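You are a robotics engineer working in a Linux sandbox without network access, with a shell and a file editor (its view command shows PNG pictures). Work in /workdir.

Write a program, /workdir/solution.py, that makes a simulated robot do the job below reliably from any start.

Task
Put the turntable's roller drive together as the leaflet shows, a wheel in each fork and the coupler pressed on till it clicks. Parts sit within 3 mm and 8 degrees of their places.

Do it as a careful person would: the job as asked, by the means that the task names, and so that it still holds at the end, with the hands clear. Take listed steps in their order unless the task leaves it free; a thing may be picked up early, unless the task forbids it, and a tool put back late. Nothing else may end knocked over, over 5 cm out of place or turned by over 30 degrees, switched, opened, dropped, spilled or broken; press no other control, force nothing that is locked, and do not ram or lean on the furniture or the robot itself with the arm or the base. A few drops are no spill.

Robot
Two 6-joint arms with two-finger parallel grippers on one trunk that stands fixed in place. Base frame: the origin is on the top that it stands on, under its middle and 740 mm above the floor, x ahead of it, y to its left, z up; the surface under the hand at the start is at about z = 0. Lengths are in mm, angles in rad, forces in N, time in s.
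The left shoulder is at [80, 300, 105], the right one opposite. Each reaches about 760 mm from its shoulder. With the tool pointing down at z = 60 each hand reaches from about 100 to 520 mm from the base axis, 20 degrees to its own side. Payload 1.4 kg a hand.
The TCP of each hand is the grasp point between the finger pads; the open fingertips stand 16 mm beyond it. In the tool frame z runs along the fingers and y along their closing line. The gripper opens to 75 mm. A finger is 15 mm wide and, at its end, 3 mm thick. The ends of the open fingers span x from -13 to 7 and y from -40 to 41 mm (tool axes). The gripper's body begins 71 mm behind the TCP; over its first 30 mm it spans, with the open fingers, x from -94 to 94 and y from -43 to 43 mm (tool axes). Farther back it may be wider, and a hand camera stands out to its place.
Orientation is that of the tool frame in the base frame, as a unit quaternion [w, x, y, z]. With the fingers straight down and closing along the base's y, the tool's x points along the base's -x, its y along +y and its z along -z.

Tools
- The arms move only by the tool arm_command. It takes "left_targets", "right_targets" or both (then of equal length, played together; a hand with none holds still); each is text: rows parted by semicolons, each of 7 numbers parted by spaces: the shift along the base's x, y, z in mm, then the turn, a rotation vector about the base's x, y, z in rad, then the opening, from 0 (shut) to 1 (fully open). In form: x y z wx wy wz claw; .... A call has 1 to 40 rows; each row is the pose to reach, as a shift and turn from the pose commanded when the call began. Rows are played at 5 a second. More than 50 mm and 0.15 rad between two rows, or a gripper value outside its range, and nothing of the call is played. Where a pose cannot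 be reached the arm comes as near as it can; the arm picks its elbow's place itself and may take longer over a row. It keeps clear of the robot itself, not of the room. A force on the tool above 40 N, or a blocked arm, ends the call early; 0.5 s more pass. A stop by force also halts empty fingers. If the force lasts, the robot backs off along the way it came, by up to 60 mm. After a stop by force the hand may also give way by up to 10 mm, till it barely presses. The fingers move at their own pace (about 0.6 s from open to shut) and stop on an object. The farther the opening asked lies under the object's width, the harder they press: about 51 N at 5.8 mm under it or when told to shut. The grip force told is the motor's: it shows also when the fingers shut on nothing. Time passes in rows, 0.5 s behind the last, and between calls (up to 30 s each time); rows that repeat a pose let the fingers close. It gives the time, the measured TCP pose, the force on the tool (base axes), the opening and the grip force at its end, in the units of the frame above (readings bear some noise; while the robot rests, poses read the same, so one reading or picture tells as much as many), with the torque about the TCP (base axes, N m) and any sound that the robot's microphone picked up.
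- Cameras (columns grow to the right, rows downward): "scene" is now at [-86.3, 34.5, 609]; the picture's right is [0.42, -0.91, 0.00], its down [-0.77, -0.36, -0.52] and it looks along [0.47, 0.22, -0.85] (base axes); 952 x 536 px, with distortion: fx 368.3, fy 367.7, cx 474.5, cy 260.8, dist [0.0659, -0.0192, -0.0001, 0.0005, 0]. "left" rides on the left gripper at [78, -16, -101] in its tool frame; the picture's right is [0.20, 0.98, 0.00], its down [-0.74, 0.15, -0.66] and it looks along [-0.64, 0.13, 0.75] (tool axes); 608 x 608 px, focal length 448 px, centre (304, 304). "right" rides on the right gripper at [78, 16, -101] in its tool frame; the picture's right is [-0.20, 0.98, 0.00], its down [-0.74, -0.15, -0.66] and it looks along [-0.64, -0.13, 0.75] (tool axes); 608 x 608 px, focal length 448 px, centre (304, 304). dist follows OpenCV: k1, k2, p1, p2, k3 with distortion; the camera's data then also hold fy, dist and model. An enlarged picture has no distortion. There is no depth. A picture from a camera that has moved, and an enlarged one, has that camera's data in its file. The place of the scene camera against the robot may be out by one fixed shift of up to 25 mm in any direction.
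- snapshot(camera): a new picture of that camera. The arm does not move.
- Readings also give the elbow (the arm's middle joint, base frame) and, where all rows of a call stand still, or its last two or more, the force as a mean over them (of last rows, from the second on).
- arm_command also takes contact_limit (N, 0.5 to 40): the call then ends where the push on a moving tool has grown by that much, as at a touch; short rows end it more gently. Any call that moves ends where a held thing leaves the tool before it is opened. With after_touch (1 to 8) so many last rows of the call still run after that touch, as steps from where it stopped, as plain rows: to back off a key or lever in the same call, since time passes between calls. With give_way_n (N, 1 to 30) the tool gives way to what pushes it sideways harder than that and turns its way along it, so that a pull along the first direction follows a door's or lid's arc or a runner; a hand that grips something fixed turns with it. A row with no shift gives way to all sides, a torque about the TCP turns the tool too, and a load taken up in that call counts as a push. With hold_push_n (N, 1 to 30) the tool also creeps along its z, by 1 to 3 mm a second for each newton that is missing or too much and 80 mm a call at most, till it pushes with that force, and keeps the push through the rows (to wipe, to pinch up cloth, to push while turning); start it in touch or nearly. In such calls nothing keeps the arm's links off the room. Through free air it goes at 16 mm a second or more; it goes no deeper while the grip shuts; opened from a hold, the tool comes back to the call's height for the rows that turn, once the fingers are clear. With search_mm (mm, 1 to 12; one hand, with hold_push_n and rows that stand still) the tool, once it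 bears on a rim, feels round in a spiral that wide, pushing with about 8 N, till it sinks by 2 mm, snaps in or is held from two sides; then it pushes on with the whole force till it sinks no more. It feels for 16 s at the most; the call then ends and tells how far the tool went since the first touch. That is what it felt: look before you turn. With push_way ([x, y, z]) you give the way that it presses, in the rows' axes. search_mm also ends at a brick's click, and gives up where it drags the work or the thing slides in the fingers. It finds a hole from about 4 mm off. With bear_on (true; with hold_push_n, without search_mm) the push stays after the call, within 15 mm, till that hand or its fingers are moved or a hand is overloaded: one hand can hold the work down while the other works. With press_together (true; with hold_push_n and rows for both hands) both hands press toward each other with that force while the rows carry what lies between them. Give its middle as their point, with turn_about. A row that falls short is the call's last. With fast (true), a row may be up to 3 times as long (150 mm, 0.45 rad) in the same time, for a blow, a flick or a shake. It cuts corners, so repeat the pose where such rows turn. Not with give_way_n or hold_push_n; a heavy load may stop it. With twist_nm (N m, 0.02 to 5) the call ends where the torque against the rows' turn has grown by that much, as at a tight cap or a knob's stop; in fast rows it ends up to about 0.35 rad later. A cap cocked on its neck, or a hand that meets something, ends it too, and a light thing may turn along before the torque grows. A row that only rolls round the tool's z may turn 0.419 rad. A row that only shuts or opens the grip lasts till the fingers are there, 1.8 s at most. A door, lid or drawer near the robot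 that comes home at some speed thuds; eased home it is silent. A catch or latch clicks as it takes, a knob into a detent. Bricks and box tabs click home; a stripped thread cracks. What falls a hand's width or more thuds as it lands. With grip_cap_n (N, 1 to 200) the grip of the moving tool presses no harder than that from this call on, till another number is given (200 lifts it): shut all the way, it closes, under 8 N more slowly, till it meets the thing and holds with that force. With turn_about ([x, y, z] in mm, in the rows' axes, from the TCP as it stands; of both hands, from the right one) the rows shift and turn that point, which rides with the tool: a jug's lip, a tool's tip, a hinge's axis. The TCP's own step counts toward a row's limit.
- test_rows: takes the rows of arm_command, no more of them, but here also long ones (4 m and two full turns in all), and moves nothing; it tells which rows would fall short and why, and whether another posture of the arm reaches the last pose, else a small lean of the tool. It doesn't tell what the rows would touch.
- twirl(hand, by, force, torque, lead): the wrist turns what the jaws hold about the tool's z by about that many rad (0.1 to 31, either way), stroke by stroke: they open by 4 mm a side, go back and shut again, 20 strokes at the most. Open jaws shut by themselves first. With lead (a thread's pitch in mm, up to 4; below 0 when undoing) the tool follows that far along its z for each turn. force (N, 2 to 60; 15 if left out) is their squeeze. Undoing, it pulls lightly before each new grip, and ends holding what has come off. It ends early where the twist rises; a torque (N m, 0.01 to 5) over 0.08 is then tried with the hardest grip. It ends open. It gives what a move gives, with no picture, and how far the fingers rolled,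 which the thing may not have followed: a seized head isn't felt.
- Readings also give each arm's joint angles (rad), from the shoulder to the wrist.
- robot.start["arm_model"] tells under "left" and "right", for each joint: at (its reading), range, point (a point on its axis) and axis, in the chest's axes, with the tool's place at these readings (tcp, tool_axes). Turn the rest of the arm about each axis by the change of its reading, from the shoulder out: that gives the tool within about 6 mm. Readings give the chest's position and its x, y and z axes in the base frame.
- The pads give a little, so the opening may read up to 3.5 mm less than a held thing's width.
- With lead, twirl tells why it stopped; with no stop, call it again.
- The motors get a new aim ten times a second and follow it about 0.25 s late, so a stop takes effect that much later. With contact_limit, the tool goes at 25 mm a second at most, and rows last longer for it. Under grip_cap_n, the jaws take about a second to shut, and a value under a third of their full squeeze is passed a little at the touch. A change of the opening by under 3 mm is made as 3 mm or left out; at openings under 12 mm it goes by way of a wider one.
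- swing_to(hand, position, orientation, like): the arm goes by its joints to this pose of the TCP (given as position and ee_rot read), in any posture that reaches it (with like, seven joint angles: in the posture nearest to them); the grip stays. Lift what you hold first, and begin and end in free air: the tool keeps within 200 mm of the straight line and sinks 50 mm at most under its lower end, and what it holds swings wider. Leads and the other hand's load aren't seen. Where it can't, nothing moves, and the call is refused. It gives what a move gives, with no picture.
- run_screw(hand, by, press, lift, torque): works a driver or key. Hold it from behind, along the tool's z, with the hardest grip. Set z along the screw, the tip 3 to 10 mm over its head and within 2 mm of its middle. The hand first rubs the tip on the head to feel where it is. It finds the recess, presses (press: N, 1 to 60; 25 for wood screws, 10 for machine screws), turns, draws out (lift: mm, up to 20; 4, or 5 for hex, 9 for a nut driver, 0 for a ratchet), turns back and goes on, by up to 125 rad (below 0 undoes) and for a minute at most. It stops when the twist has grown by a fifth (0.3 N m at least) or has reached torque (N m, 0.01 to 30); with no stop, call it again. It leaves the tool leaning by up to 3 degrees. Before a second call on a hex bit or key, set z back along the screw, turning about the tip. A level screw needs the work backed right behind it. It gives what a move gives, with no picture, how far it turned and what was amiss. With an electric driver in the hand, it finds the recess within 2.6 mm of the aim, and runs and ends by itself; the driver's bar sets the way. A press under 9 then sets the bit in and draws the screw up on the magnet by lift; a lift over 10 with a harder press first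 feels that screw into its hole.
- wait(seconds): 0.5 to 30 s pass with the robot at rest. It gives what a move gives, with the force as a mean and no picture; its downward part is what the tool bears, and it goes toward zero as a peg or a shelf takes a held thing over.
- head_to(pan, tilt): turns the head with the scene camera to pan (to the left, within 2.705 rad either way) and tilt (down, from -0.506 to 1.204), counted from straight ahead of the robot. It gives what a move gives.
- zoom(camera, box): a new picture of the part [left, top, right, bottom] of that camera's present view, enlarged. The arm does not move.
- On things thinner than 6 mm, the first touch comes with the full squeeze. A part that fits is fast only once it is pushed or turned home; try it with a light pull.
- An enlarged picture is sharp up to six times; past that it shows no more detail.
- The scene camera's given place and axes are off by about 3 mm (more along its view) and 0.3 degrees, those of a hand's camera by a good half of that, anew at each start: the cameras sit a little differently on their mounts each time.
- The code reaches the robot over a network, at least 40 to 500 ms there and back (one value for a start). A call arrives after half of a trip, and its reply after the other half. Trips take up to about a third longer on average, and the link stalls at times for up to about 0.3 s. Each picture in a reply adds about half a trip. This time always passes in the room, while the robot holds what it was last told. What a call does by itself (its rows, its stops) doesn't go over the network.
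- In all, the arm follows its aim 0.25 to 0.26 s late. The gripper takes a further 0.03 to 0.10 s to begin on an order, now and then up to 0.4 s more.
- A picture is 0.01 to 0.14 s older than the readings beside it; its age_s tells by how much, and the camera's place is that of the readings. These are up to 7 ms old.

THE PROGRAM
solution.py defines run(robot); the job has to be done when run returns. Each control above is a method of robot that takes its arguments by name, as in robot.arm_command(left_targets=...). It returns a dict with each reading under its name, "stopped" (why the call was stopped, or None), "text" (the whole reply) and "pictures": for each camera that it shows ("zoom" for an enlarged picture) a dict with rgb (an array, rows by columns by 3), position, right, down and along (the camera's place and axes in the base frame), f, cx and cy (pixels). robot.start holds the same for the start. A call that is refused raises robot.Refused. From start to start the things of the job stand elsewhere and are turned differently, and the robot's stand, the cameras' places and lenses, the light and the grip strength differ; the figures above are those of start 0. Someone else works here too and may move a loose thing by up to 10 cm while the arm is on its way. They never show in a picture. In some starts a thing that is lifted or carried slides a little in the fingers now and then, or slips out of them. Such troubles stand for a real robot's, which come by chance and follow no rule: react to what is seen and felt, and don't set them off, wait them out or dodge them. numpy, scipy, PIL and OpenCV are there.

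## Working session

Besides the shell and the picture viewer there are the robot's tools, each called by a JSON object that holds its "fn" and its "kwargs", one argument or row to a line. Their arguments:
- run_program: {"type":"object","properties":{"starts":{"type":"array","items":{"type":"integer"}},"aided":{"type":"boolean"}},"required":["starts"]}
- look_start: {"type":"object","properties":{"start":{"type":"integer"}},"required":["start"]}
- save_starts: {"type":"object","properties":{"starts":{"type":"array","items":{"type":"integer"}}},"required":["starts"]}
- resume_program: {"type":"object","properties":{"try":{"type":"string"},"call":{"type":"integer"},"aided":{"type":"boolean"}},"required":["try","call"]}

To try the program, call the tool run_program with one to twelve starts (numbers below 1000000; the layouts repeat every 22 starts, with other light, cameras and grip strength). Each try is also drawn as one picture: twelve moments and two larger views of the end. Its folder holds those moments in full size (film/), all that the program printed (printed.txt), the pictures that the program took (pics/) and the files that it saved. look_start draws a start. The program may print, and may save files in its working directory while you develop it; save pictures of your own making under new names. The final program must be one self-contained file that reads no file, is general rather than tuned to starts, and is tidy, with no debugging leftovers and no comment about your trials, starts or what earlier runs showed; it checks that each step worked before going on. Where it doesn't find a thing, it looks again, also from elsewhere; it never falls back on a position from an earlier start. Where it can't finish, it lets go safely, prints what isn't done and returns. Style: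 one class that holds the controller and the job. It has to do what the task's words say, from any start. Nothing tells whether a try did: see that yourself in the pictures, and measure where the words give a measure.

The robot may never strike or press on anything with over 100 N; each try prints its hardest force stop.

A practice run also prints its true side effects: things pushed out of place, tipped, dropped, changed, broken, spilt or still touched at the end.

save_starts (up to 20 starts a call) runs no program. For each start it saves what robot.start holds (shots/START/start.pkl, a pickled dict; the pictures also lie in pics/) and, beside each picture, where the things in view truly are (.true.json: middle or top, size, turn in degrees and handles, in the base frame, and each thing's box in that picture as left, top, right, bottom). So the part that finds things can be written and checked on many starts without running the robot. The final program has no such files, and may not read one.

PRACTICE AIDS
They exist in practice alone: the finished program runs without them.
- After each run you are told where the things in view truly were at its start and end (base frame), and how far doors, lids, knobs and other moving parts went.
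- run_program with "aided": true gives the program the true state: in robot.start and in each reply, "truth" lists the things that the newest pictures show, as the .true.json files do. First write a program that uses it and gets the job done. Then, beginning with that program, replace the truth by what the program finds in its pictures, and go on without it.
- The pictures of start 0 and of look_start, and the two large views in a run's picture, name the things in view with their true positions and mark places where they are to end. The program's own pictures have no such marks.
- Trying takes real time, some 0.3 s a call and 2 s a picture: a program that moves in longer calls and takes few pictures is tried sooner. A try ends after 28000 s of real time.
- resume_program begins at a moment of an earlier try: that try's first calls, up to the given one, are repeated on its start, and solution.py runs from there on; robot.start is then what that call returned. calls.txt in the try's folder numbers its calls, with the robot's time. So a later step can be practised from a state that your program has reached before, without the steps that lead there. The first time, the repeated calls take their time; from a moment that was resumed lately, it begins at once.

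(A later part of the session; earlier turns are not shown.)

```bash
cd /workdir; mkdir -p dev; cat > dev/tab.py <<'E'
import json,pickle,numpy as np,cv2
ims=[]
for s in range(24):
    t=json.load(open(f'shots/{s}/pics/000_scene.true.json'))
    d=pickle.load(open(f'shots/{s}/start.pkl','rb'))
    print(s,'L',d['left_position'],'R',d['right_position'],'head',d['head pan, tilt'],'cam',d['pictures']['scene']['position'],d['pictures']['scene']['f'], d['pictures']['left']['f'])
    for th in t['things']:
        print('    ',th['name'],th['centre'],th['size'],th['yaw'],th['tilt'],th['foot_top_z'],'box' in th, {k:v for k,v in th.items() if k not in('name','centre','size','yaw','tilt','foot_top_z','box')} or '')
    im=cv2.imread(f'shots/{s}/pics/000_scene.png'); cv2.putText(im,str(s),(10,40),0,1.3,(0,255,255),3)
    ims.append(cv2.resize(im,None,fx=.67,fy=.67,interpolation=cv2.INTER_AREA))
for k in range(2):
    cv2.imwrite(f'dev/sheet{k}.png',np.vstack([np.hstack(ims[k*12+r*3:k*12+r*3+3]) for r in range(4)]))
E
python3 dev/tab.py
```

```text
0 L [396.8, 294.3, 114.5] R [398.3, -295.0, 120.5] head [0.438, 1.021] cam [-86.3  34.5 609. ] 368.3 447.8
     turntable plinth [242.0, 268.0, 30.0] [230.0, 230.0, 60.0] 91.0 0 [0.0, 60.0] True 
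     roller guide [229.0, 569.0, 8.0] [169.0, 146.0, 16.0] -133.0 0 [0.0, 16.0] True 
     turntable wheel [317.0, 15.0, 11.0] [21.0, 22.0, 22.0] -171.0 0 [0.0, 22.0] True 
     turntable wheel [315.0, 70.0, 11.0] [21.0, 22.0, 22.0] 103.0 0 [0.0, 22.0] True 
     turntable wheel [104.0, 40.0, 11.0] [21.0, 22.0, 22.0] -72.0 0 [0.0, 22.0] True 
     drive coupler [-15.0, 126.0, 9.0] [34.0, 34.0, 18.0] 73.0 0 [0.0, 18.0] True 
     leaflet [514.0, 340.0, 133.0] [420.0, 193.0, 265.0] -100.0 0 [0.0, 265.0] True 
     wheel rest [182.0, -35.0, 4.0] [120.0, 32.0, 8.0] -90.0 0 [0.0, 8.0] True 
1 L [189.4, 630.8, 113.0] R [399.6, -294.8, 120.9] head [0.634, 0.923] cam [-88.1  52.8 617.3] 428.8 447.8
     turntable plinth [323.0, 360.0, 30.0] [230.0, 230.0, 60.0] -80.0 0 [0.0, 60.0] True 
     roller guide [353.0, 619.0, 8.0] [169.0, 146.0, 16.0] 25.0 0 [0.0, 16.0] True 
     turntable wheel [308.0, 21.0, 11.0] [21.0, 22.0, 22.0] 44.0 0 [0.0, 22.0] True 
     turntable wheel [206.0, 163.0, 11.0] [21.0, 22.0, 22.0] -41.0 0 [0.0, 22.0] True 
     drive coupler [394.0, 78.0, 9.0] [34.0, 34.0, 18.0] 179.0 0 [0.0, 18.0] True 
     wheel rest [232.0, 15.0, 4.0] [120.0, 32.0, 8.0] -90.0 0 [0.0, 8.0] True 
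2 L [398.9, 295.5, 114.9] R [190.5, -629.1, 117.3] head [-0.674, 1.073] cam [-100.   -47.9  604.8] 324.6 447.8
     turntable plinth [265.0, -218.0, 30.0] [230.0, 230.0, 60.0] 73.0 0 [0.0, 60.0] True 
     roller guide [221.0, 85.0, 8.0] [169.0, 146.0, 16.0] -140.0 0 [0.0, 16.0] True 
     turntable wheel [362.0, -496.0, 11.0] [21.0, 22.0, 22.0] -20.0 0 [0.0, 22.0] True 
     turntable wheel [317.0, -509.0, 11.0] [21.0, 22.0, 22.0] 63.0 0 [0.0, 22.0] True 
     turntable wheel [94.0, -538.0, 11.0] [21.0, 22.0, 22.0] 124.0 0 [0.0, 22.0] True 
     drive coupler [95.0, -428.0, 9.0] [34.0, 34.0, 18.0] -171.0 0 [0.0, 18.0] True 
     wheel rest [232.0, -485.0, 4.0] [120.0, 32.0, 8.0] -90.0 0 [0.0, 8.0] True 
     leaflet [575.0, -94.0, 133.0] [420.0, 193.0, 265.0] -81.0 0 [0.0, 265.0] True 
3 L [398.0, 295.0, 116.0] R [398.1, -294.8, 120.7] head [0.335, 1.054] cam [-85.8  25.8 606.4] 347.9 447.8
     turntable plinth [315.0, 259.0, 30.0] [230.0, 230.0, 60.0] -98.0 0 [0.0, 60.0] True 
     roller guide [247.0, 548.0, 8.0] [169.0, 146.0, 16.0] 101.0 0 [0.0, 16.0] True 
     turntable wheel [88.0, 36.0, 11.0] [21.0, 22.0, 22.0] 41.0 0 [0.0, 22.0] True 
     turntable wheel [373.0, -129.0, 11.0] [21.0, 22.0, 22.0] -4.0 0 [0.0, 22.0] True 
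     turntable wheel [255.0, 60.0, 11.0] [21.0, 22.0, 22.0] -4.0 0 [0.0, 22.0] True 
     drive coupler [285.0, -46.0, 9.0] [34.0, 34.0, 18.0] -101.0 0 [0.0, 18.0] True 
     leaflet [588.0, 300.0, 133.0] [420.0, 193.0, 265.0] -90.0 0 [0.0, 265.0] True 
     wheel rest [232.0, -85.0, 4.0] [120.0, 32.0, 8.0] -90.0 0 [0.0, 8.0] True 
4 L [396.9, 295.3, 115.2] R [398.6, -295.3, 120.4] head [0.367, 0.981] cam [-80.8  30.3 612.4] 383.5 447.8
     turntable plinth [295.0, 224.0, 30.0] [230.0, 230.0, 60.0] -91.0 0 [0.0, 60.0] True 
     roller guide [124.0, 484.0, 8.0] [169.0, 146.0, 16.0] 60.0 0 [0.0, 16.0] True 
     turntable wheel [103.0, 102.0, 11.0] [21.0, 22.0, 22.0] 63.0 0 [0.0, 22.0] True 
     turntable wheel [164.0, 70.0, 11.0] [21.0, 22.0, 22.0] 124.0 0 [0.0, 22.0] True 
     turntable wheel [435.0, 77.0, 11.0] [21.0, 22.0, 22.0] -61.0 0 [0.0, 22.0] True 
     drive coupler [434.0, -180.0, 9.0] [34.0, 34.0, 18.0] 116.0 0 [0.0, 18.0] True 
     leaflet [596.0, 154.0, 133.0] [420.0, 193.0, 265.0] -89.0 0 [0.0, 265.0] True 
     wheel rest [232.0, -85.0, 4.0] [120.0, 32.0, 8.0] -90.0 0 [0.0, 8.0] True 
5 L [398.5, 294.6, 115.2] R [398.3, -295.3, 121.1] head [0.503, 1.131] cam [-97.3  34.5 600.6] 349.8 447.8
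     turntable plinth [278.0, 264.0, 30.0] [230.0, 230.0, 60.0] 87.0 0 [0.0, 60.0] True 
     roller guide [264.0, 528.0, 8.0] [169.0, 146.0, 16.0] -142.0 0 [0.0, 16.0] True 
     turntable wheel [281.0, -205.0, 11.0] [21.0, 22.0, 22.0] 130.0 0 [0.0, 22.0] True 
     turntable wheel [149.0, 54.0, 11.0] [21.0, 22.0, 22.0] 37.0 0 [0.0, 22.0] True 
     turntable wheel [329.0, 37.0, 11.0] [21.0, 22.0, 22.0] 174.0 0 [0.0, 22.0] True 
     drive coupler [278.0, 67.0, 9.0] [34.0, 34.0, 18.0] -93.0 0 [0.0, 18.0] True 
     leaflet [595.0, 199.0, 133.0] [420.0, 193.0, 265.0] -91.0 0 [0.0, 265.0] True 
     wheel rest [232.0, -85.0, 4.0] [120.0, 32.0, 8.0] -90.0 0 [0.0, 8.0] True 
6 L [387.7, 220.6, 150.0] R [399.3, -295.0, 120.9] head [-0.017, 1.08] cam [-83.8  -1.3 604.3] 396.9 447.8
     turntable plinth [319.0, -170.0, 30.0] [230.0, 230.0, 60.0] -47.0 0 [0.0, 60.0] True 
     roller guide [200.0, 84.0, 8.0] [169.0, 146.0, 16.0] -178.0 0 [0.0, 16.0] True 
     turntable wheel [555.0, -363.0, 11.0] [21.0, 22.0, 22.0] -101.0 0 [0.0, 22.0] True 
     turntable wheel [399.0, -317.0, 11.0] [21.0, 22.0, 22.0] -93.0 0 [0.0, 22.0] True 
     drive coupler [487.0, -280.0, 9.0] [34.0, 34.0, 18.0] -109.0 0 [0.0, 18.0] True 
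     wheel rest [507.0, -462.0, 4.0] [120.0, 32.0, 8.0] -45.0 0 [0.0, 8.0] True 
     leaflet [609.0, -65.0, 133.0] [420.0, 193.0, 265.0] -43.0 0 [0.0, 265.0] True 
7 L [397.4, 294.9, 115.1] R [400.2, -295.5, 120.0] head [0.546, 0.923] cam [-83.7  46.3 617.4] 413.9 447.8
     turntable plinth [329.0, 248.0, 30.0] [230.0, 230.0, 60.0] -78.0 0 [0.0, 60.0] True 
     roller guide [351.0, 542.0, 8.0] [169.0, 146.0, 16.0] 4.0 0 [0.0, 16.0] True 
     turntable wheel [221.0, 79.0, 11.0] [21.0, 22.0, 22.0] 59.0 0 [0.0, 22.0] True 
     turntable wheel [292.0, -165.0, 11.0] [21.0, 22.0, 22.0] 35.0 0 [0.0, 22.0] True 
     turntable wheel [331.0, 82.0, 11.0] [21.0, 22.0, 22.0] -20.0 0 [0.0, 22.0] True 
     drive coupler [331.0, -38.0, 9.0] [34.0, 34.0, 18.0] -6.0 0 [0.0, 18.0] True 
     leaflet [600.0, 214.0, 133.0] [420.0, 193.0, 265.0] -89.0 0 [0.0, 265.0] True 
     wheel rest [232.0, -85.0, 4.0] [120.0, 32.0, 8.0] -90.0 0 [0.0, 8.0] True 
8 L [398.4, 294.3, 117.8] R [396.1, -295.5, 123.1] head [0.663, 1.045] cam [-97.5  48.7 607. ] 376.5 447.8
     turntable plinth [241.0, 236.0, 30.0] [230.0, 230.0, 60.0] 177.0 0 [0.0, 60.0] True 
     roller guide [201.0, 563.0, 8.0] [169.0, 146.0, 16.0] -32.0 0 [0.0, 16.0] True 
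     turntable wheel [83.0, 94.0, 11.0] [21.0, 22.0, 22.0] -25.0 0 [0.0, 22.0] True 
     turntable wheel [122.0, -3.0, 11.0] [21.0, 22.0, 22.0] 12.0 0 [0.0, 22.0] True 
     turntable wheel [330.0, 0.0, 11.0] [21.0, 22.0, 22.0] -1.0 0 [0.0, 22.0] True 
     drive coupler [-41.0, 96.0, 9.0] [34.0, 34.0, 18.0] -141.0 0 [0.0, 18.0] True 
     leaflet [551.0, 288.0, 133.0] [420.0, 193.0, 265.0] -89.0 0 [0.0, 265.0] True 
     wheel rest [182.0, -35.0, 4.0] [120.0, 32.0, 8.0] -90.0 0 [0.0, 8.0] True 
9 L [397.9, 294.9, 124.0] R [397.6, -295.0, 121.5] head [0.747, 1.101] cam [-105.5   50.5  602.7] 366.3 447.8
     turntable plinth [332.0, 201.0, 30.0] [230.0, 230.0, 60.0] -97.0 0 [0.0, 60.0] True 
     roller guide [263.0, 525.0, 8.0] [169.0, 146.0, 16.0] 59.0 0 [0.0, 16.0] True 
     turntable wheel [80.0, 146.0, 11.0] [21.0, 22.0, 22.0] 11.0 0 [0.0, 22.0] True 
     turntable wheel [141.0, 8.0, 11.0] [21.0, 22.0, 22.0] 12.0 0 [0.0, 22.0] True 
     turntable wheel [430.0, -50.0, 11.0] [21.0, 22.0, 22.0] 177.0 0 [0.0, 22.0] True 
     drive coupler [105.0, 81.0, 9.0] [34.0, 34.0, 18.0] -34.0 0 [0.0, 18.0] True 
     leaflet [587.0, 248.0, 133.0] [420.0, 193.0, 265.0] -86.0 0 [0.0, 265.0] True 
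     wheel rest [232.0, -85.0, 4.0] [120.0, 32.0, 8.0] -90.0 0 [0.0, 8.0] True 
10 L [388.0, 216.8, 127.9] R [189.3, -630.6, 117.7] head [-0.089, 0.979] cam [-75.5  -7.5 612.4] 350.3 447.8
     turntable plinth [302.0, -223.0, 30.0] [230.0, 230.0, 60.0] 140.0 0 [0.0, 60.0] True 
     roller guide [183.0, 51.0, 8.0] [169.0, 146.0, 16.0] 65.0 0 [0.0, 16.0] True 
     turntable wheel [588.0, -367.0, 11.0] [21.0, 22.0, 22.0] 175.0 0 [0.0, 22.0] True 
     turntable wheel [436.0, -321.0, 11.0] [21.0, 22.0, 22.0] 177.0 0 [0.0, 22.0] True 
     turntable wheel [417.0, -569.0, 11.0] [21.0, 22.0, 22.0] 100.0 0 [0.0, 22.0] True 
     drive coupler [648.0, -404.0, 9.0] [34.0, 34.0, 18.0] 73.0 0 [0.0, 18.0] True 
     leaflet [570.0, -93.0, 133.0] [420.0, 193.0, 265.0] -54.0 0 [0.0, 265.0] True 
     wheel rest [507.0, -462.0, 4.0] [120.0, 32.0, 8.0] -45.0 0 [0.0, 8.0] True 
11 L [398.8, 294.8, 117.7] R [396.5, -294.3, 128.7] head [0.742, 1.11] cam [-105.8   49.6  602.1] 324.8 447.8
     turntable plinth [296.0, 248.0, 30.0] [230.0, 230.0, 60.0] 8.0 0 [0.0, 60.0] True 
     roller guide [259.0, 500.0, 8.0] [169.0, 146.0, 16.0] -27.0 0 [0.0, 16.0] True 
     turntable wheel [457.0, 67.0, 11.0] [21.0, 22.0, 22.0] 143.0 0 [0.0, 22.0] True 
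     turntable wheel [340.0, 67.0, 11.0] [21.0, 22.0, 22.0] 175.0 0 [0.0, 22.0] True 
     turntable wheel [327.0, -1.0, 11.0] [21.0, 22.0, 22.0] -154.0 0 [0.0, 22.0] True 
     drive coupler [152.0, 77.0, 9.0] [34.0, 34.0, 18.0] -177.0 0 [0.0, 18.0] True 
     leaflet [552.0, 380.0, 133.0] [420.0, 193.0, 265.0] -94.0 0 [0.0, 265.0] True 
     wheel rest [232.0, 15.0, 4.0] [120.0, 32.0, 8.0] -90.0 0 [0.0, 8.0] True 
12 L [392.3, 296.4, 112.1] R [399.3, -295.2, 127.7] head [0.628, 1.127] cam [-101.8   42.1  600.8] 367.2 447.8
     turntable plinth [341.0, 291.0, 30.0] [230.0, 230.0, 60.0] 95.0 0 [0.0, 60.0] True 
     roller guide [232.0, 621.0, 8.0] [169.0, 146.0, 16.0] -51.0 0 [0.0, 16.0] True 
     turntable wheel [131.0, -41.0, 11.0] [21.0, 22.0, 22.0] -161.0 0 [0.0, 22.0] True 
     turntable wheel [347.0, 94.0, 11.0] [21.0, 22.0, 22.0] 175.0 0 [0.0, 22.0] True 
     turntable wheel [118.0, 86.0, 11.0] [21.0, 22.0, 22.0] 154.0 0 [0.0, 22.0] True 
     drive coupler [340.0, 26.0, 9.0] [34.0, 34.0, 18.0] 63.0 0 [0.0, 18.0] True 
     leaflet [591.0, 382.0, 133.0] [420.0, 193.0, 265.0] -89.0 0 [0.0, 265.0] True 
     wheel rest [232.0, 15.0, 4.0] [120.0, 32.0, 8.0] -90.0 0 [0.0, 8.0] True 
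13 L [399.1, 294.8, 116.8] R [398.6, -294.7, 120.4] head [0.565, 0.902] cam [-83.2  48.8 619.4] 427.0 447.8
     turntable plinth [317.0, 285.0, 30.0] [230.0, 230.0, 60.0] -92.0 0 [0.0, 60.0] True 
     roller guide [284.0, 572.0, 8.0] [169.0, 146.0, 16.0] -165.0 0 [0.0, 16.0] True 
     turntable wheel [296.0, 15.0, 11.0] [21.0, 22.0, 22.0] 41.0 0 [0.0, 22.0] True 
     turntable wheel [184.0, 63.0, 11.0] [21.0, 22.0, 22.0] 109.0 0 [0.0, 22.0] True 
     turntable wheel [308.0, 59.0, 11.0] [21.0, 22.0, 22.0] 177.0 0 [0.0, 22.0] True 
     drive coupler [189.0, 131.0, 9.0] [34.0, 34.0, 18.0] 87.0 0 [0.0, 18.0] True 
     leaflet [575.0, 327.0, 133.0] [420.0, 193.0, 265.0] -88.0 0 [0.0, 265.0] True 
     wheel rest [232.0, 15.0, 4.0] [120.0, 32.0, 8.0] -90.0 0 [0.0, 8.0] True 
14 L [397.8, 295.1, 115.6] R [399.0, -295.0, 120.8] head [0.253, 0.983] cam [-78.2  21.2 612.1] 374.8 447.8
     turntable plinth [353.0, 203.0, 30.0] [230.0, 230.0, 60.0] -93.0 0 [0.0, 60.0] True 
     roller guide [351.0, 455.0, 8.0] [169.0, 146.0, 16.0] 12.0 0 [0.0, 16.0] True 
     turntable wheel [398.0, 32.0, 11.0] [21.0, 22.0, 22.0] -165.0 0 [0.0, 22.0] True 
     turntable wheel [182.0, 113.0, 11.0] [21.0, 22.0, 22.0] 129.0 0 [0.0, 22.0] True 
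     turntable wheel [463.0, 20.0, 11.0] [21.0, 22.0, 22.0] 170.0 0 [0.0, 22.0] True 
     drive coupler [227.0, -208.0, 9.0] [34.0, 34.0, 18.0] 142.0 0 [0.0, 18.0] True 
     leaflet [602.0, 217.0, 133.0] [420.0, 193.0, 265.0] -89.0 0 [0.0, 265.0] True 
     wheel rest [232.0, -85.0, 4.0] [120.0, 32.0, 8.0] -90.0 0 [0.0, 8.0] True 
15 L [397.6, 294.7, 114.8] R [398.4, -295.1, 120.4] head [0.873, 1.025] cam [-107.9   62.1  608.7] 335.3 447.8
     turntable plinth [278.0, 327.0, 30.0] [230.0, 230.0, 60.0] -88.0 0 [0.0, 60.0] True 
     roller guide [343.0, 609.0, 8.0] [169.0, 146.0, 16.0] 135.0 0 [0.0, 16.0] True 
     turntable wheel [375.0, 165.0, 11.0] [21.0, 22.0, 22.0] 157.0 0 [0.0, 22.0] True 
     turntable wheel [433.0, 94.0, 11.0] [21.0, 22.0, 22.0] -58.0 0 [0.0, 22.0] True 
     turntable wheel [133.0, -36.0, 11.0] [21.0, 22.0, 22.0] -52.0 0 [0.0, 22.0] True 
     drive coupler [171.0, 91.0, 9.0] [34.0, 34.0, 18.0] -59.0 0 [0.0, 18.0] True 
     leaflet [595.0, 418.0, 133.0] [420.0, 193.0, 265.0] -90.0 0 [0.0, 265.0] True 
     wheel rest [232.0, 15.0, 4.0] [120.0, 32.0, 8.0] -90.0 0 [0.0, 8.0] True 
16 L [397.7, 294.5, 115.2] R [399.7, -294.7, 120.1] head [0.658, 0.984] cam [-93.2  51.7 612.1] 442.1 447.8
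     turntable plinth [302.0, 268.0, 30.0] [230.0, 230.0, 60.0] -83.0 0 [0.0, 60.0] True 
     roller guide [305.0, 518.0, 8.0] [169.0, 146.0, 16.0] -161.0 0 [0.0, 16.0] True 
     turntable wheel [330.0, 44.0, 11.0] [21.0, 22.0, 22.0] 139.0 0 [0.0, 22.0] True 
     turntable wheel [167.0, 101.0, 11.0] [21.0, 22.0, 22.0] 62.0 18 [-3.0, 25.0] True 
     turntable wheel [421.0, -19.0, 11.0] [21.0, 22.0, 22.0] -147.0 0 [0.0, 22.0] True 
     drive coupler [353.0, -52.0, 9.0] [34.0, 34.0, 18.0] 131.0 0 [0.0, 18.0] True 
     leaflet [593.0, 285.0, 133.0] [420.0, 193.0, 265.0] -92.0 0 [0.0, 265.0] True 
     wheel rest [229.0, 14.0, 4.0] [120.0, 32.0, 8.0] -109.0 0 [0.0, 8.0] True 
17 L [398.8, 294.5, 118.1] R [398.6, -295.2, 125.9] head [-0.038, 1.141] cam [-89.5  -2.6 599.8] 369.3 447.8
     turntable plinth [341.0, 122.0, 30.0] [230.0, 230.0, 60.0] 88.0 0 [0.0, 60.0] True 
     roller guide [305.0, 420.0, 8.0] [169.0, 146.0, 16.0] 79.0 0 [0.0, 16.0] True 
     turntable wheel [148.0, -137.0, 11.0] [21.0, 22.0, 22.0] 109.0 0 [0.0, 22.0] True 
     turntable wheel [342.0, -150.0, 11.0] [21.0, 22.0, 22.0] -173.0 0 [0.0, 22.0] True 
     turntable wheel [227.0, -321.0, 11.0] [21.0, 22.0, 22.0] 21.0 0 [0.0, 22.0] True 
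     drive coupler [79.0, -43.0, 9.0] [34.0, 34.0, 18.0] 95.0 0 [0.0, 18.0] True 
     wheel rest [232.0, -185.0, 4.0] [120.0, 32.0, 8.0] -90.0 0 [0.0, 8.0] True 
     leaflet [595.0, 122.0, 133.0] [420.0, 193.0, 265.0] -87.0 0 [0.0, 265.0] True 
18 L [396.8, 295.2, 128.6] R [394.1, -294.9, 126.2] head [0.454, 1.007] cam [-85.7  36.3 610.2] 392.9 447.8
     turntable plinth [263.0, 278.0, 30.0] [230.0, 230.0, 60.0] -106.0 0 [0.0, 60.0] True 
     roller guide [161.0, 532.0, 8.0] [169.0, 146.0, 16.0] -80.0 0 [0.0, 16.0] True 
     turntable wheel [354.0, 19.0, 11.0] [21.0, 22.0, 22.0] 38.0 0 [0.0, 22.0] True 
     turntable wheel [36.0, 95.0, 11.0] [21.0, 22.0, 22.0] 64.0 0 [0.0, 22.0] True 
     turntable wheel [326.0, 100.0, 11.0] [21.0, 22.0, 22.0] 100.0 0 [0.0, 22.0] True 
     drive coupler [103.0, 55.0, 9.0] [34.0, 34.0, 18.0] 110.0 0 [0.0, 18.0] True 
     leaflet [532.0, 319.0, 133.0] [420.0, 193.0, 265.0] -86.0 0 [0.0, 265.0] True 
     wheel rest [182.0, -35.0, 4.0] [120.0, 32.0, 8.0] -90.0 0 [0.0, 8.0] True 
19 L [397.4, 295.6, 115.0] R [398.7, -295.4, 120.5] head [0.497, 1.04] cam [-90.   38.  607.4] 443.0 447.8
     turntable plinth [267.0, 170.0, 30.0] [230.0, 230.0, 60.0] -90.0 0 [0.0, 60.0] True 
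     roller guide [311.0, 432.0, 8.0] [169.0, 146.0, 16.0] 58.0 0 [0.0, 16.0] True 
     turntable wheel [272.0, 6.0, 11.0] [21.0, 22.0, 22.0] 67.0 0 [0.0, 22.0] True 
     turntable wheel [89.0, -146.0, 11.0] [21.0, 22.0, 22.0] -39.0 0 [0.0, 22.0] True 
     turntable wheel [131.0, -16.0, 11.0] [21.0, 22.0, 22.0] -164.0 0 [0.0, 22.0] True 
     drive coupler [322.0, -57.0, 9.0] [34.0, 34.0, 18.0] -118.0 0 [0.0, 18.0] True 
     leaflet [548.0, 212.0, 133.0] [420.0, 193.0, 265.0] -89.0 0 [0.0, 265.0] True 
     wheel rest [182.0, -135.0, 4.0] [120.0, 32.0, 8.0] -90.0 0 [0.0, 8.0] True 
20 L [397.9, 294.4, 115.6] R [399.5, -294.9, 121.0] head [0.805, 1.087] cam [-107.6   54.5  603.7] 365.1 447.8
     turntable plinth [235.0, 281.0, 30.0] [230.0, 230.0, 60.0] -90.0 0 [0.0, 60.0] True 
     roller guide [150.0, 552.0, 8.0] [169.0, 146.0, 16.0] 133.0 0 [0.0, 16.0] True 
     turntable wheel [99.0, -81.0, 11.0] [21.0, 22.0, 22.0] -2.0 0 [0.0, 22.0] True 
     turntable wheel [150.0, 81.0, 11.0] [21.0, 22.0, 22.0] -67.0 0 [0.0, 22.0] True 
     turntable wheel [175.0, -147.0, 11.0] [21.0, 22.0, 22.0] 16.0 0 [0.0, 22.0] True 
     drive coupler [311.0, -29.0, 9.0] [34.0, 34.0, 18.0] -119.0 0 [0.0, 18.0] True 
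     leaflet [514.0, 302.0, 133.0] [420.0, 193.0, 265.0] -98.0 0 [0.0, 265.0] True 
     wheel rest [232.0, -85.0, 4.0] [120.0, 32.0, 8.0] -90.0 0 [0.0, 8.0] True 
21 L [396.5, 294.6, 123.0] R [398.3, -294.8, 121.7] head [0.836, 0.937] cam [-100.9   65.4  616. ] 364.7 447.8
     turntable plinth [289.0, 331.0, 30.0] [230.0, 230.0, 60.0] 92.0 0 [0.0, 60.0] True 
     roller guide [310.0, 643.0, 8.0] [169.0, 146.0, 16.0] 97.0 0 [0.0, 16.0] True 
     turntable wheel [163.0, -15.0, 11.0] [21.0, 22.0, 22.0] -128.0 0 [0.0, 22.0] True 
     turntable wheel [52.0, 158.0, 11.0] [21.0, 22.0, 22.0] -38.0 0 [0.0, 22.0] True 
     turntable wheel [310.0, 166.0, 11.0] [21.0, 22.0, 22.0] -76.0 0 [0.0, 22.0] True 
     drive coupler [136.0, 114.0, 9.0] [34.0, 34.0, 18.0] 156.0 0 [0.0, 18.0] True 
     leaflet [554.0, 338.0, 133.0] [420.0, 193.0, 265.0] -97.0 0 [0.0, 265.0] True 
     wheel rest [232.0, 15.0, 4.0] [120.0, 32.0, 8.0] -90.0 0 [0.0, 8.0] True 
22 L [396.7, 294.2, 114.5] R [398.6, -295.0, 120.3] head [0.677, 1.127] cam [-103.9   45.1  600.9] 409.7 447.8
     turntable plinth [242.0, 268.0, 30.0] [230.0, 230.0, 60.0] 91.0 0 [0.0, 60.0] True 
     roller guide [229.0, 569.0, 8.0] [169.0, 146.0, 16.0] -133.0 0 [0.0, 16.0] True 
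     turntable wheel [317.0, 15.0, 11.0] [21.0, 22.0, 22.0] -171.0 0 [0.0, 22.0] True 
     turntable wheel [315.0, 70.0, 11.0] [21.0, 22.0, 22.0] 103.0 0 [0.0, 22.0] True 
     turntable wheel [104.0, 40.0, 11.0] [21.0, 22.0, 22.0] -72.0 0 [0.0, 22.0] True 
     drive coupler [-15.0, 126.0, 9.0] [34.0, 34.0, 18.0] 73.0 0 [0.0, 18.0] True 
     leaflet [514.0, 340.0, 133.0] [420.0, 193.0, 265.0] -100.0 0 [0.0, 265.0] True 
     wheel rest [182.0, -35.0, 4.0] [120.0, 32.0, 8.0] -90.0 0 [0.0, 8.0] True 
23 L [189.7, 630.6, 112.8] R [399.3, -294.6, 121.2] head [0.337, 1.04] cam [-84.6  26.4 607.5] 366.8 447.8
     turntable plinth [323.0, 360.0, 30.0] [230.0, 230.0, 60.0] -80.0 0 [0.0, 60.0] True 
     roller guide [353.0, 619.0, 8.0] [169.0, 146.0, 16.0] 25.0 0 [0.0, 16.0] True 
     turntable wheel [308.0, 21.0, 11.0] [21.0, 22.0, 22.0] 44.0 0 [0.0, 22.0] True 
     turntable wheel [206.0, 163.0, 11.0] [21.0, 22.0, 22.0] -41.0 0 [0.0, 22.0] True 
     drive coupler [394.0, 78.0, 9.0] [34.0, 34.0, 18.0] 179.0 0 [0.0, 18.0] True 
     wheel rest [232.0, 15.0, 4.0] [120.0, 32.0, 8.0] -90.0 0 [0.0, 8.0] True 
```

View /workdir/dev/sheet0.png

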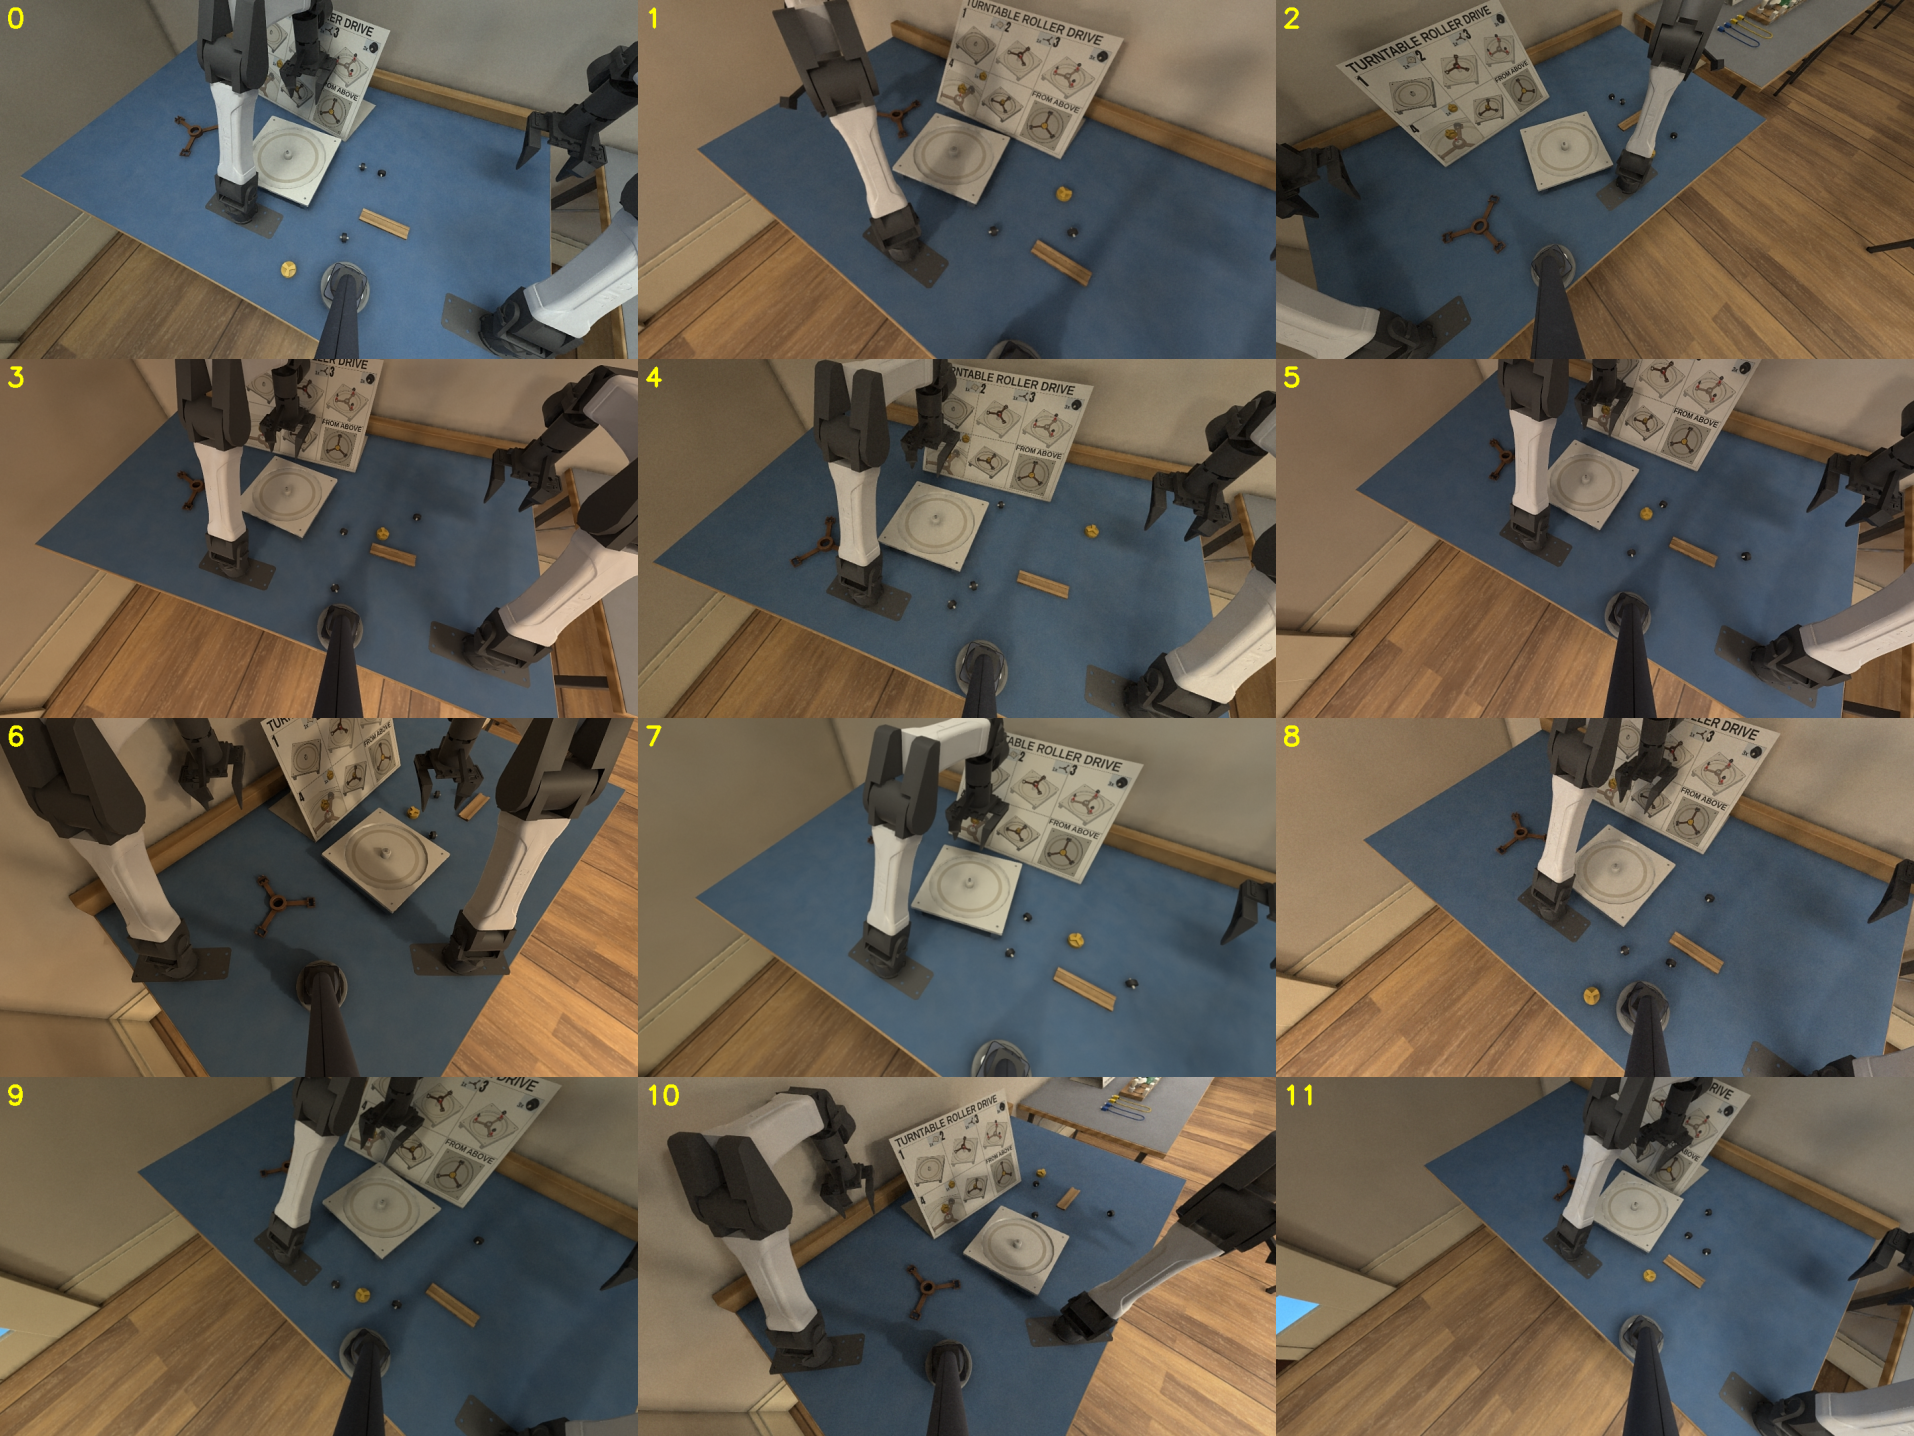

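View /workdir/dev/sheet1.png

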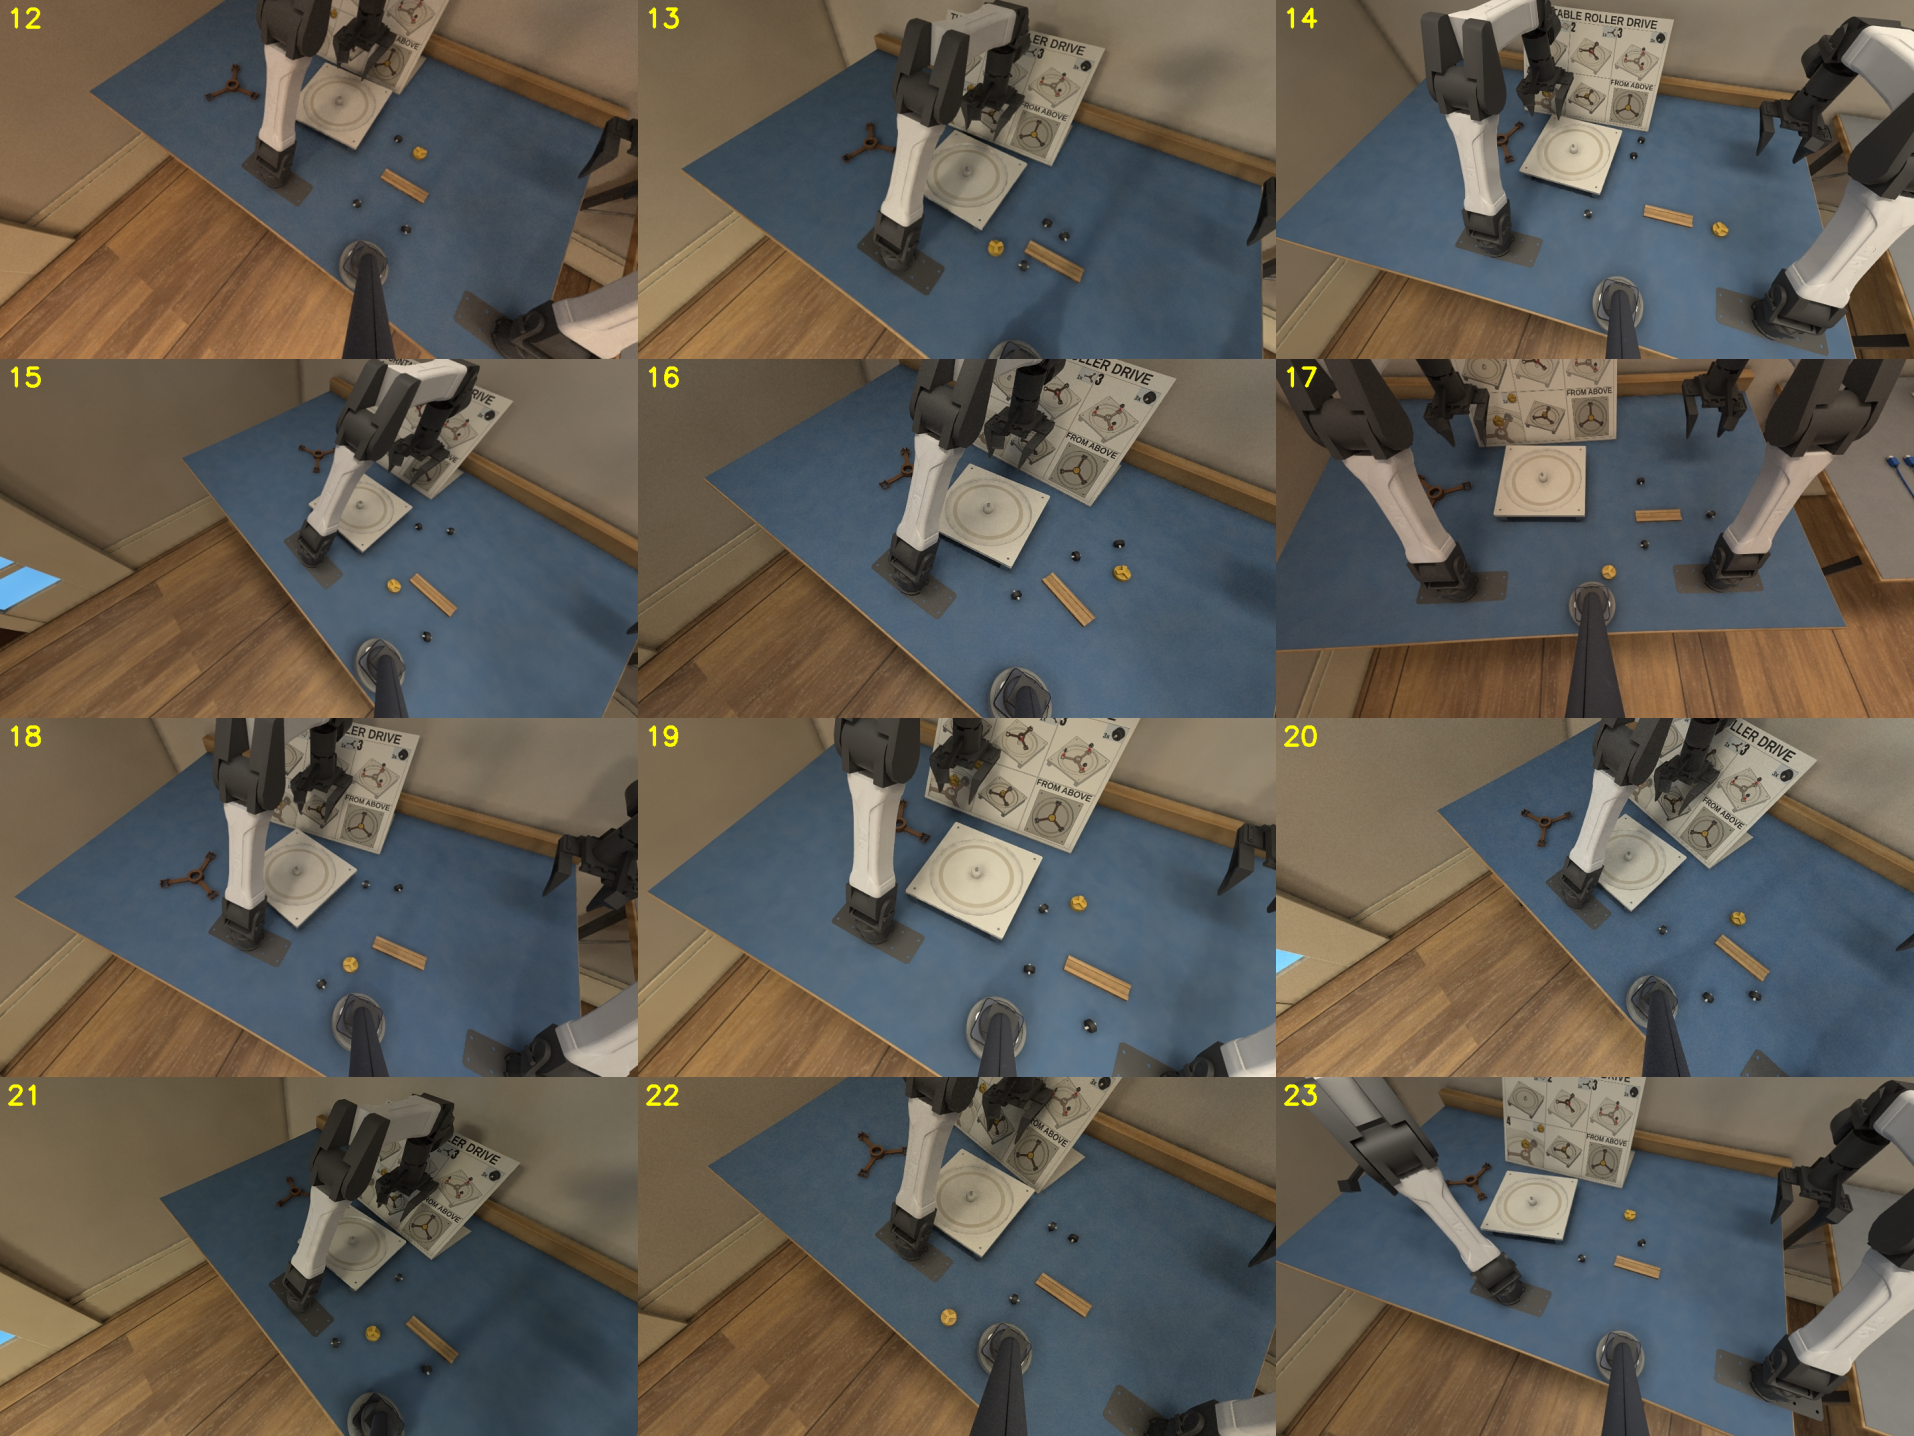

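```bash
cd /workdir; cat > solution.py <<'E'
import numpy as np, cv2
def run(robot):
    for k,b in enumerate([[440,0,730,240],[455,10,555,100],[530,25,630,115],[600,45,700,145],[440,95,530,175],[500,115,590,195],[570,130,670,230],[380,165,560,310],[440,195,500,250],[345,140,435,215],[615,270,660,310],[510,325,555,365],[630,328,670,368],[580,350,685,435]]):
        r=robot.zoom(camera='scene',box=b)
        if k==0:
            print(r['text']); print(r.keys()); print({a:(c.shape if a=='rgb' else c) for a,c in r['pictures']['zoom'].items()})
            print(r.get('truth'))
    print([a for a in dir(robot)])
E
```

```text
(no output)
```

{"fn": "run_program", "kwargs": {
  "starts": [1],
  "aided": true
}}

```text
start 1: the program ran to its end; ended at 9 s after 14 calls; force stops 0; side effects: none; picture: runs/004_start1/film.png
truly, at the start (base frame, mm): turntable plinth middle [323.0, 360.0, 30.0], turned -80.0 degrees; roller guide middle [353.0, 619.0, 8.0], turned 25.0 degrees; turntable wheel middle [308.0, 21.0, 11.0], turned 44.0 degrees; turntable wheel middle [206.0, 163.0, 11.0], turned -41.0 degrees; drive coupler middle [394.0, 78.0, 9.0], turned 179.0 degrees; wheel rest middle [232.0, 15.0, 4.0], turned -90.0 degrees
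truly, at the end (base frame, mm): turntable plinth middle [323.0, 360.0, 30.0], turned -80.0 degrees; roller guide middle [353.0, 619.0, 8.0], turned 25.0 degrees; turntable wheel middle [308.0, 21.0, 11.0], turned 44.0 degrees; turntable wheel middle [206.0, 163.0, 11.0], turned -41.0 degrees; drive coupler middle [394.0, 78.0, 9.0], turned 179.0 degrees; wheel rest middle [232.0, 15.0, 4.0], turned -90.0 degrees
2.28 times; it has an f, cx and cy of its own
dict_keys(['stopped', 'text', '2.28 times; it has an f, cx and cy of its own', 'truth', 'pictures'])
{'position': array([-88.1,  52.8, 617.3]), 'right': array([ 0.5917, -0.8062,  0.    ]), 'down': array([-0.6434, -0.4722, -0.6025]), 'along': array([ 0.4857,  0.3565, -0.7981]), 'f': 977.6, 'cx': 230.0, 'cy': 583.0, 'age_s': 0.124, 'rgb': (537, 952, 3)}
[{'name': 'turntable plinth', 'centre': [323.0, 360.0, 30.0], 'size': [230.0, 230.0, 60.0], 'yaw': -80.0, 'tilt': 0, 'foot_top_z': [0.0, 60.0]}, {'name': 'roller guide', 'centre': [353.0, 619.0, 8.0], 'size': [169.0, 146.0, 16.0], 'yaw': 25.0, 'tilt': 0, 'foot_top_z': [0.0, 16.0]}, {'name': 'turntable wheel', 'centre': [308.0, 21.0, 11.0], 'size': [21.0, 22.0, 22.0], 'yaw': 44.0, 'tilt': 0, 'foot_top_z': [0.0, 22.0]}, {'name': 'turntable wheel', 'centre': [206.0, 163.0, 11.0], 'size': [21.0, 22.0, 22.0], 'yaw': -41.0, 'tilt': 0, 'foot_top_z': [0.0, 22.0]}, {'name': 'drive coupler', 'centre': [394.0, 78.0, 9.0], 'size': [34.0, 34.0, 18.0], 'yaw': 179.0, 'tilt': 0, 'foot_top_z': [0.0, 18.0]}, {'name': 'wheel rest', 'centre': [232.0, 15.0, 4.0], 'size': [120.0, 32.0, 8.0], 'yaw': -90.0, 'tilt': 0, 'foot_top_z': [0.0, 8.0]}]
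['Refused', '__class__', '__delattr__', '__dict__', '__dir__', '__doc__', '__eq__', '__firstlineno__', '__format__', '__ge__', '__getattr__', '__getattribute__', '__getstate__', '__gt__', '__hash__', '__init__', '__init_subclass__', '__le__', '__lt__', '__module__', '__ne__', '__new__', '__reduce__', '__reduce_ex__', '__repr__', '__setattr__', '__sizeof__', '__static_attributes__', '__str__', '__subclasshook__', '__weakref__', '_answer', '_n', 'start']
```

```bash
cd /workdir; ls runs/004_start1 runs/004_start1/pics; cat runs/004_start1/calls.txt | head -5; python3 -c "
import cv2,glob,numpy as np
fs=sorted(glob.glob('runs/004_start1/pics/*zoom*.png'))
ims=[cv2.imread(f) for f in fs]
print([i.shape for i in ims])
def c(i):
    h,w=i.shape[:2]; x=(w-620)//2; return i[:536,x:x+620]
cv2.imwrite('dev/a.png',np.vstack([np.hstack([c(i) for i in ims[1:4]]),np.hstack([c(i) for i in ims[4:7]])]))
cv2.imwrite('dev/b.png',np.vstack([np.hstack([c(i) for i in ims[7:10]]),np.hstack([c(i) for i in ims[10:13]])]))
"
```

```text
runs/004_start1:
calls.txt
film
film.png
pics
printed.txt
solution.py

runs/004_start1/pics:
000_left.json
000_left.png
000_right.json
000_right.png
000_scene.json
000_scene.png
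001_zoom.json
001_zoom.png
002_zoom.json
002_zoom.png
003_zoom.json
003_zoom.png
004_zoom.json
004_zoom.png
005_zoom.json
005_zoom.png
006_zoom.json
006_zoom.png
007_zoom.json
007_zoom.png
008_zoom.json
008_zoom.png
009_zoom.json
009_zoom.png
011_zoom.json
011_zoom.png
012_zoom.json
012_zoom.png
013_zoom.json
013_zoom.png
014_zoom.json
014_zoom.png
015_zoom.json
015_zoom.png
1 0.3 s zoom
2 0.9 s zoom
3 1.6 s zoom
4 2.2 s zoom
5 2.9 s zoom
[(537, 952, 3), (537, 952, 3), (537, 952, 3), (537, 952, 3), (537, 952, 3), (537, 952, 3), (537, 952, 3), (537, 952, 3), (537, 952, 3), (537, 952, 3), (537, 952, 3), (537, 952, 3), (537, 952, 3), (537, 952, 3)]
```

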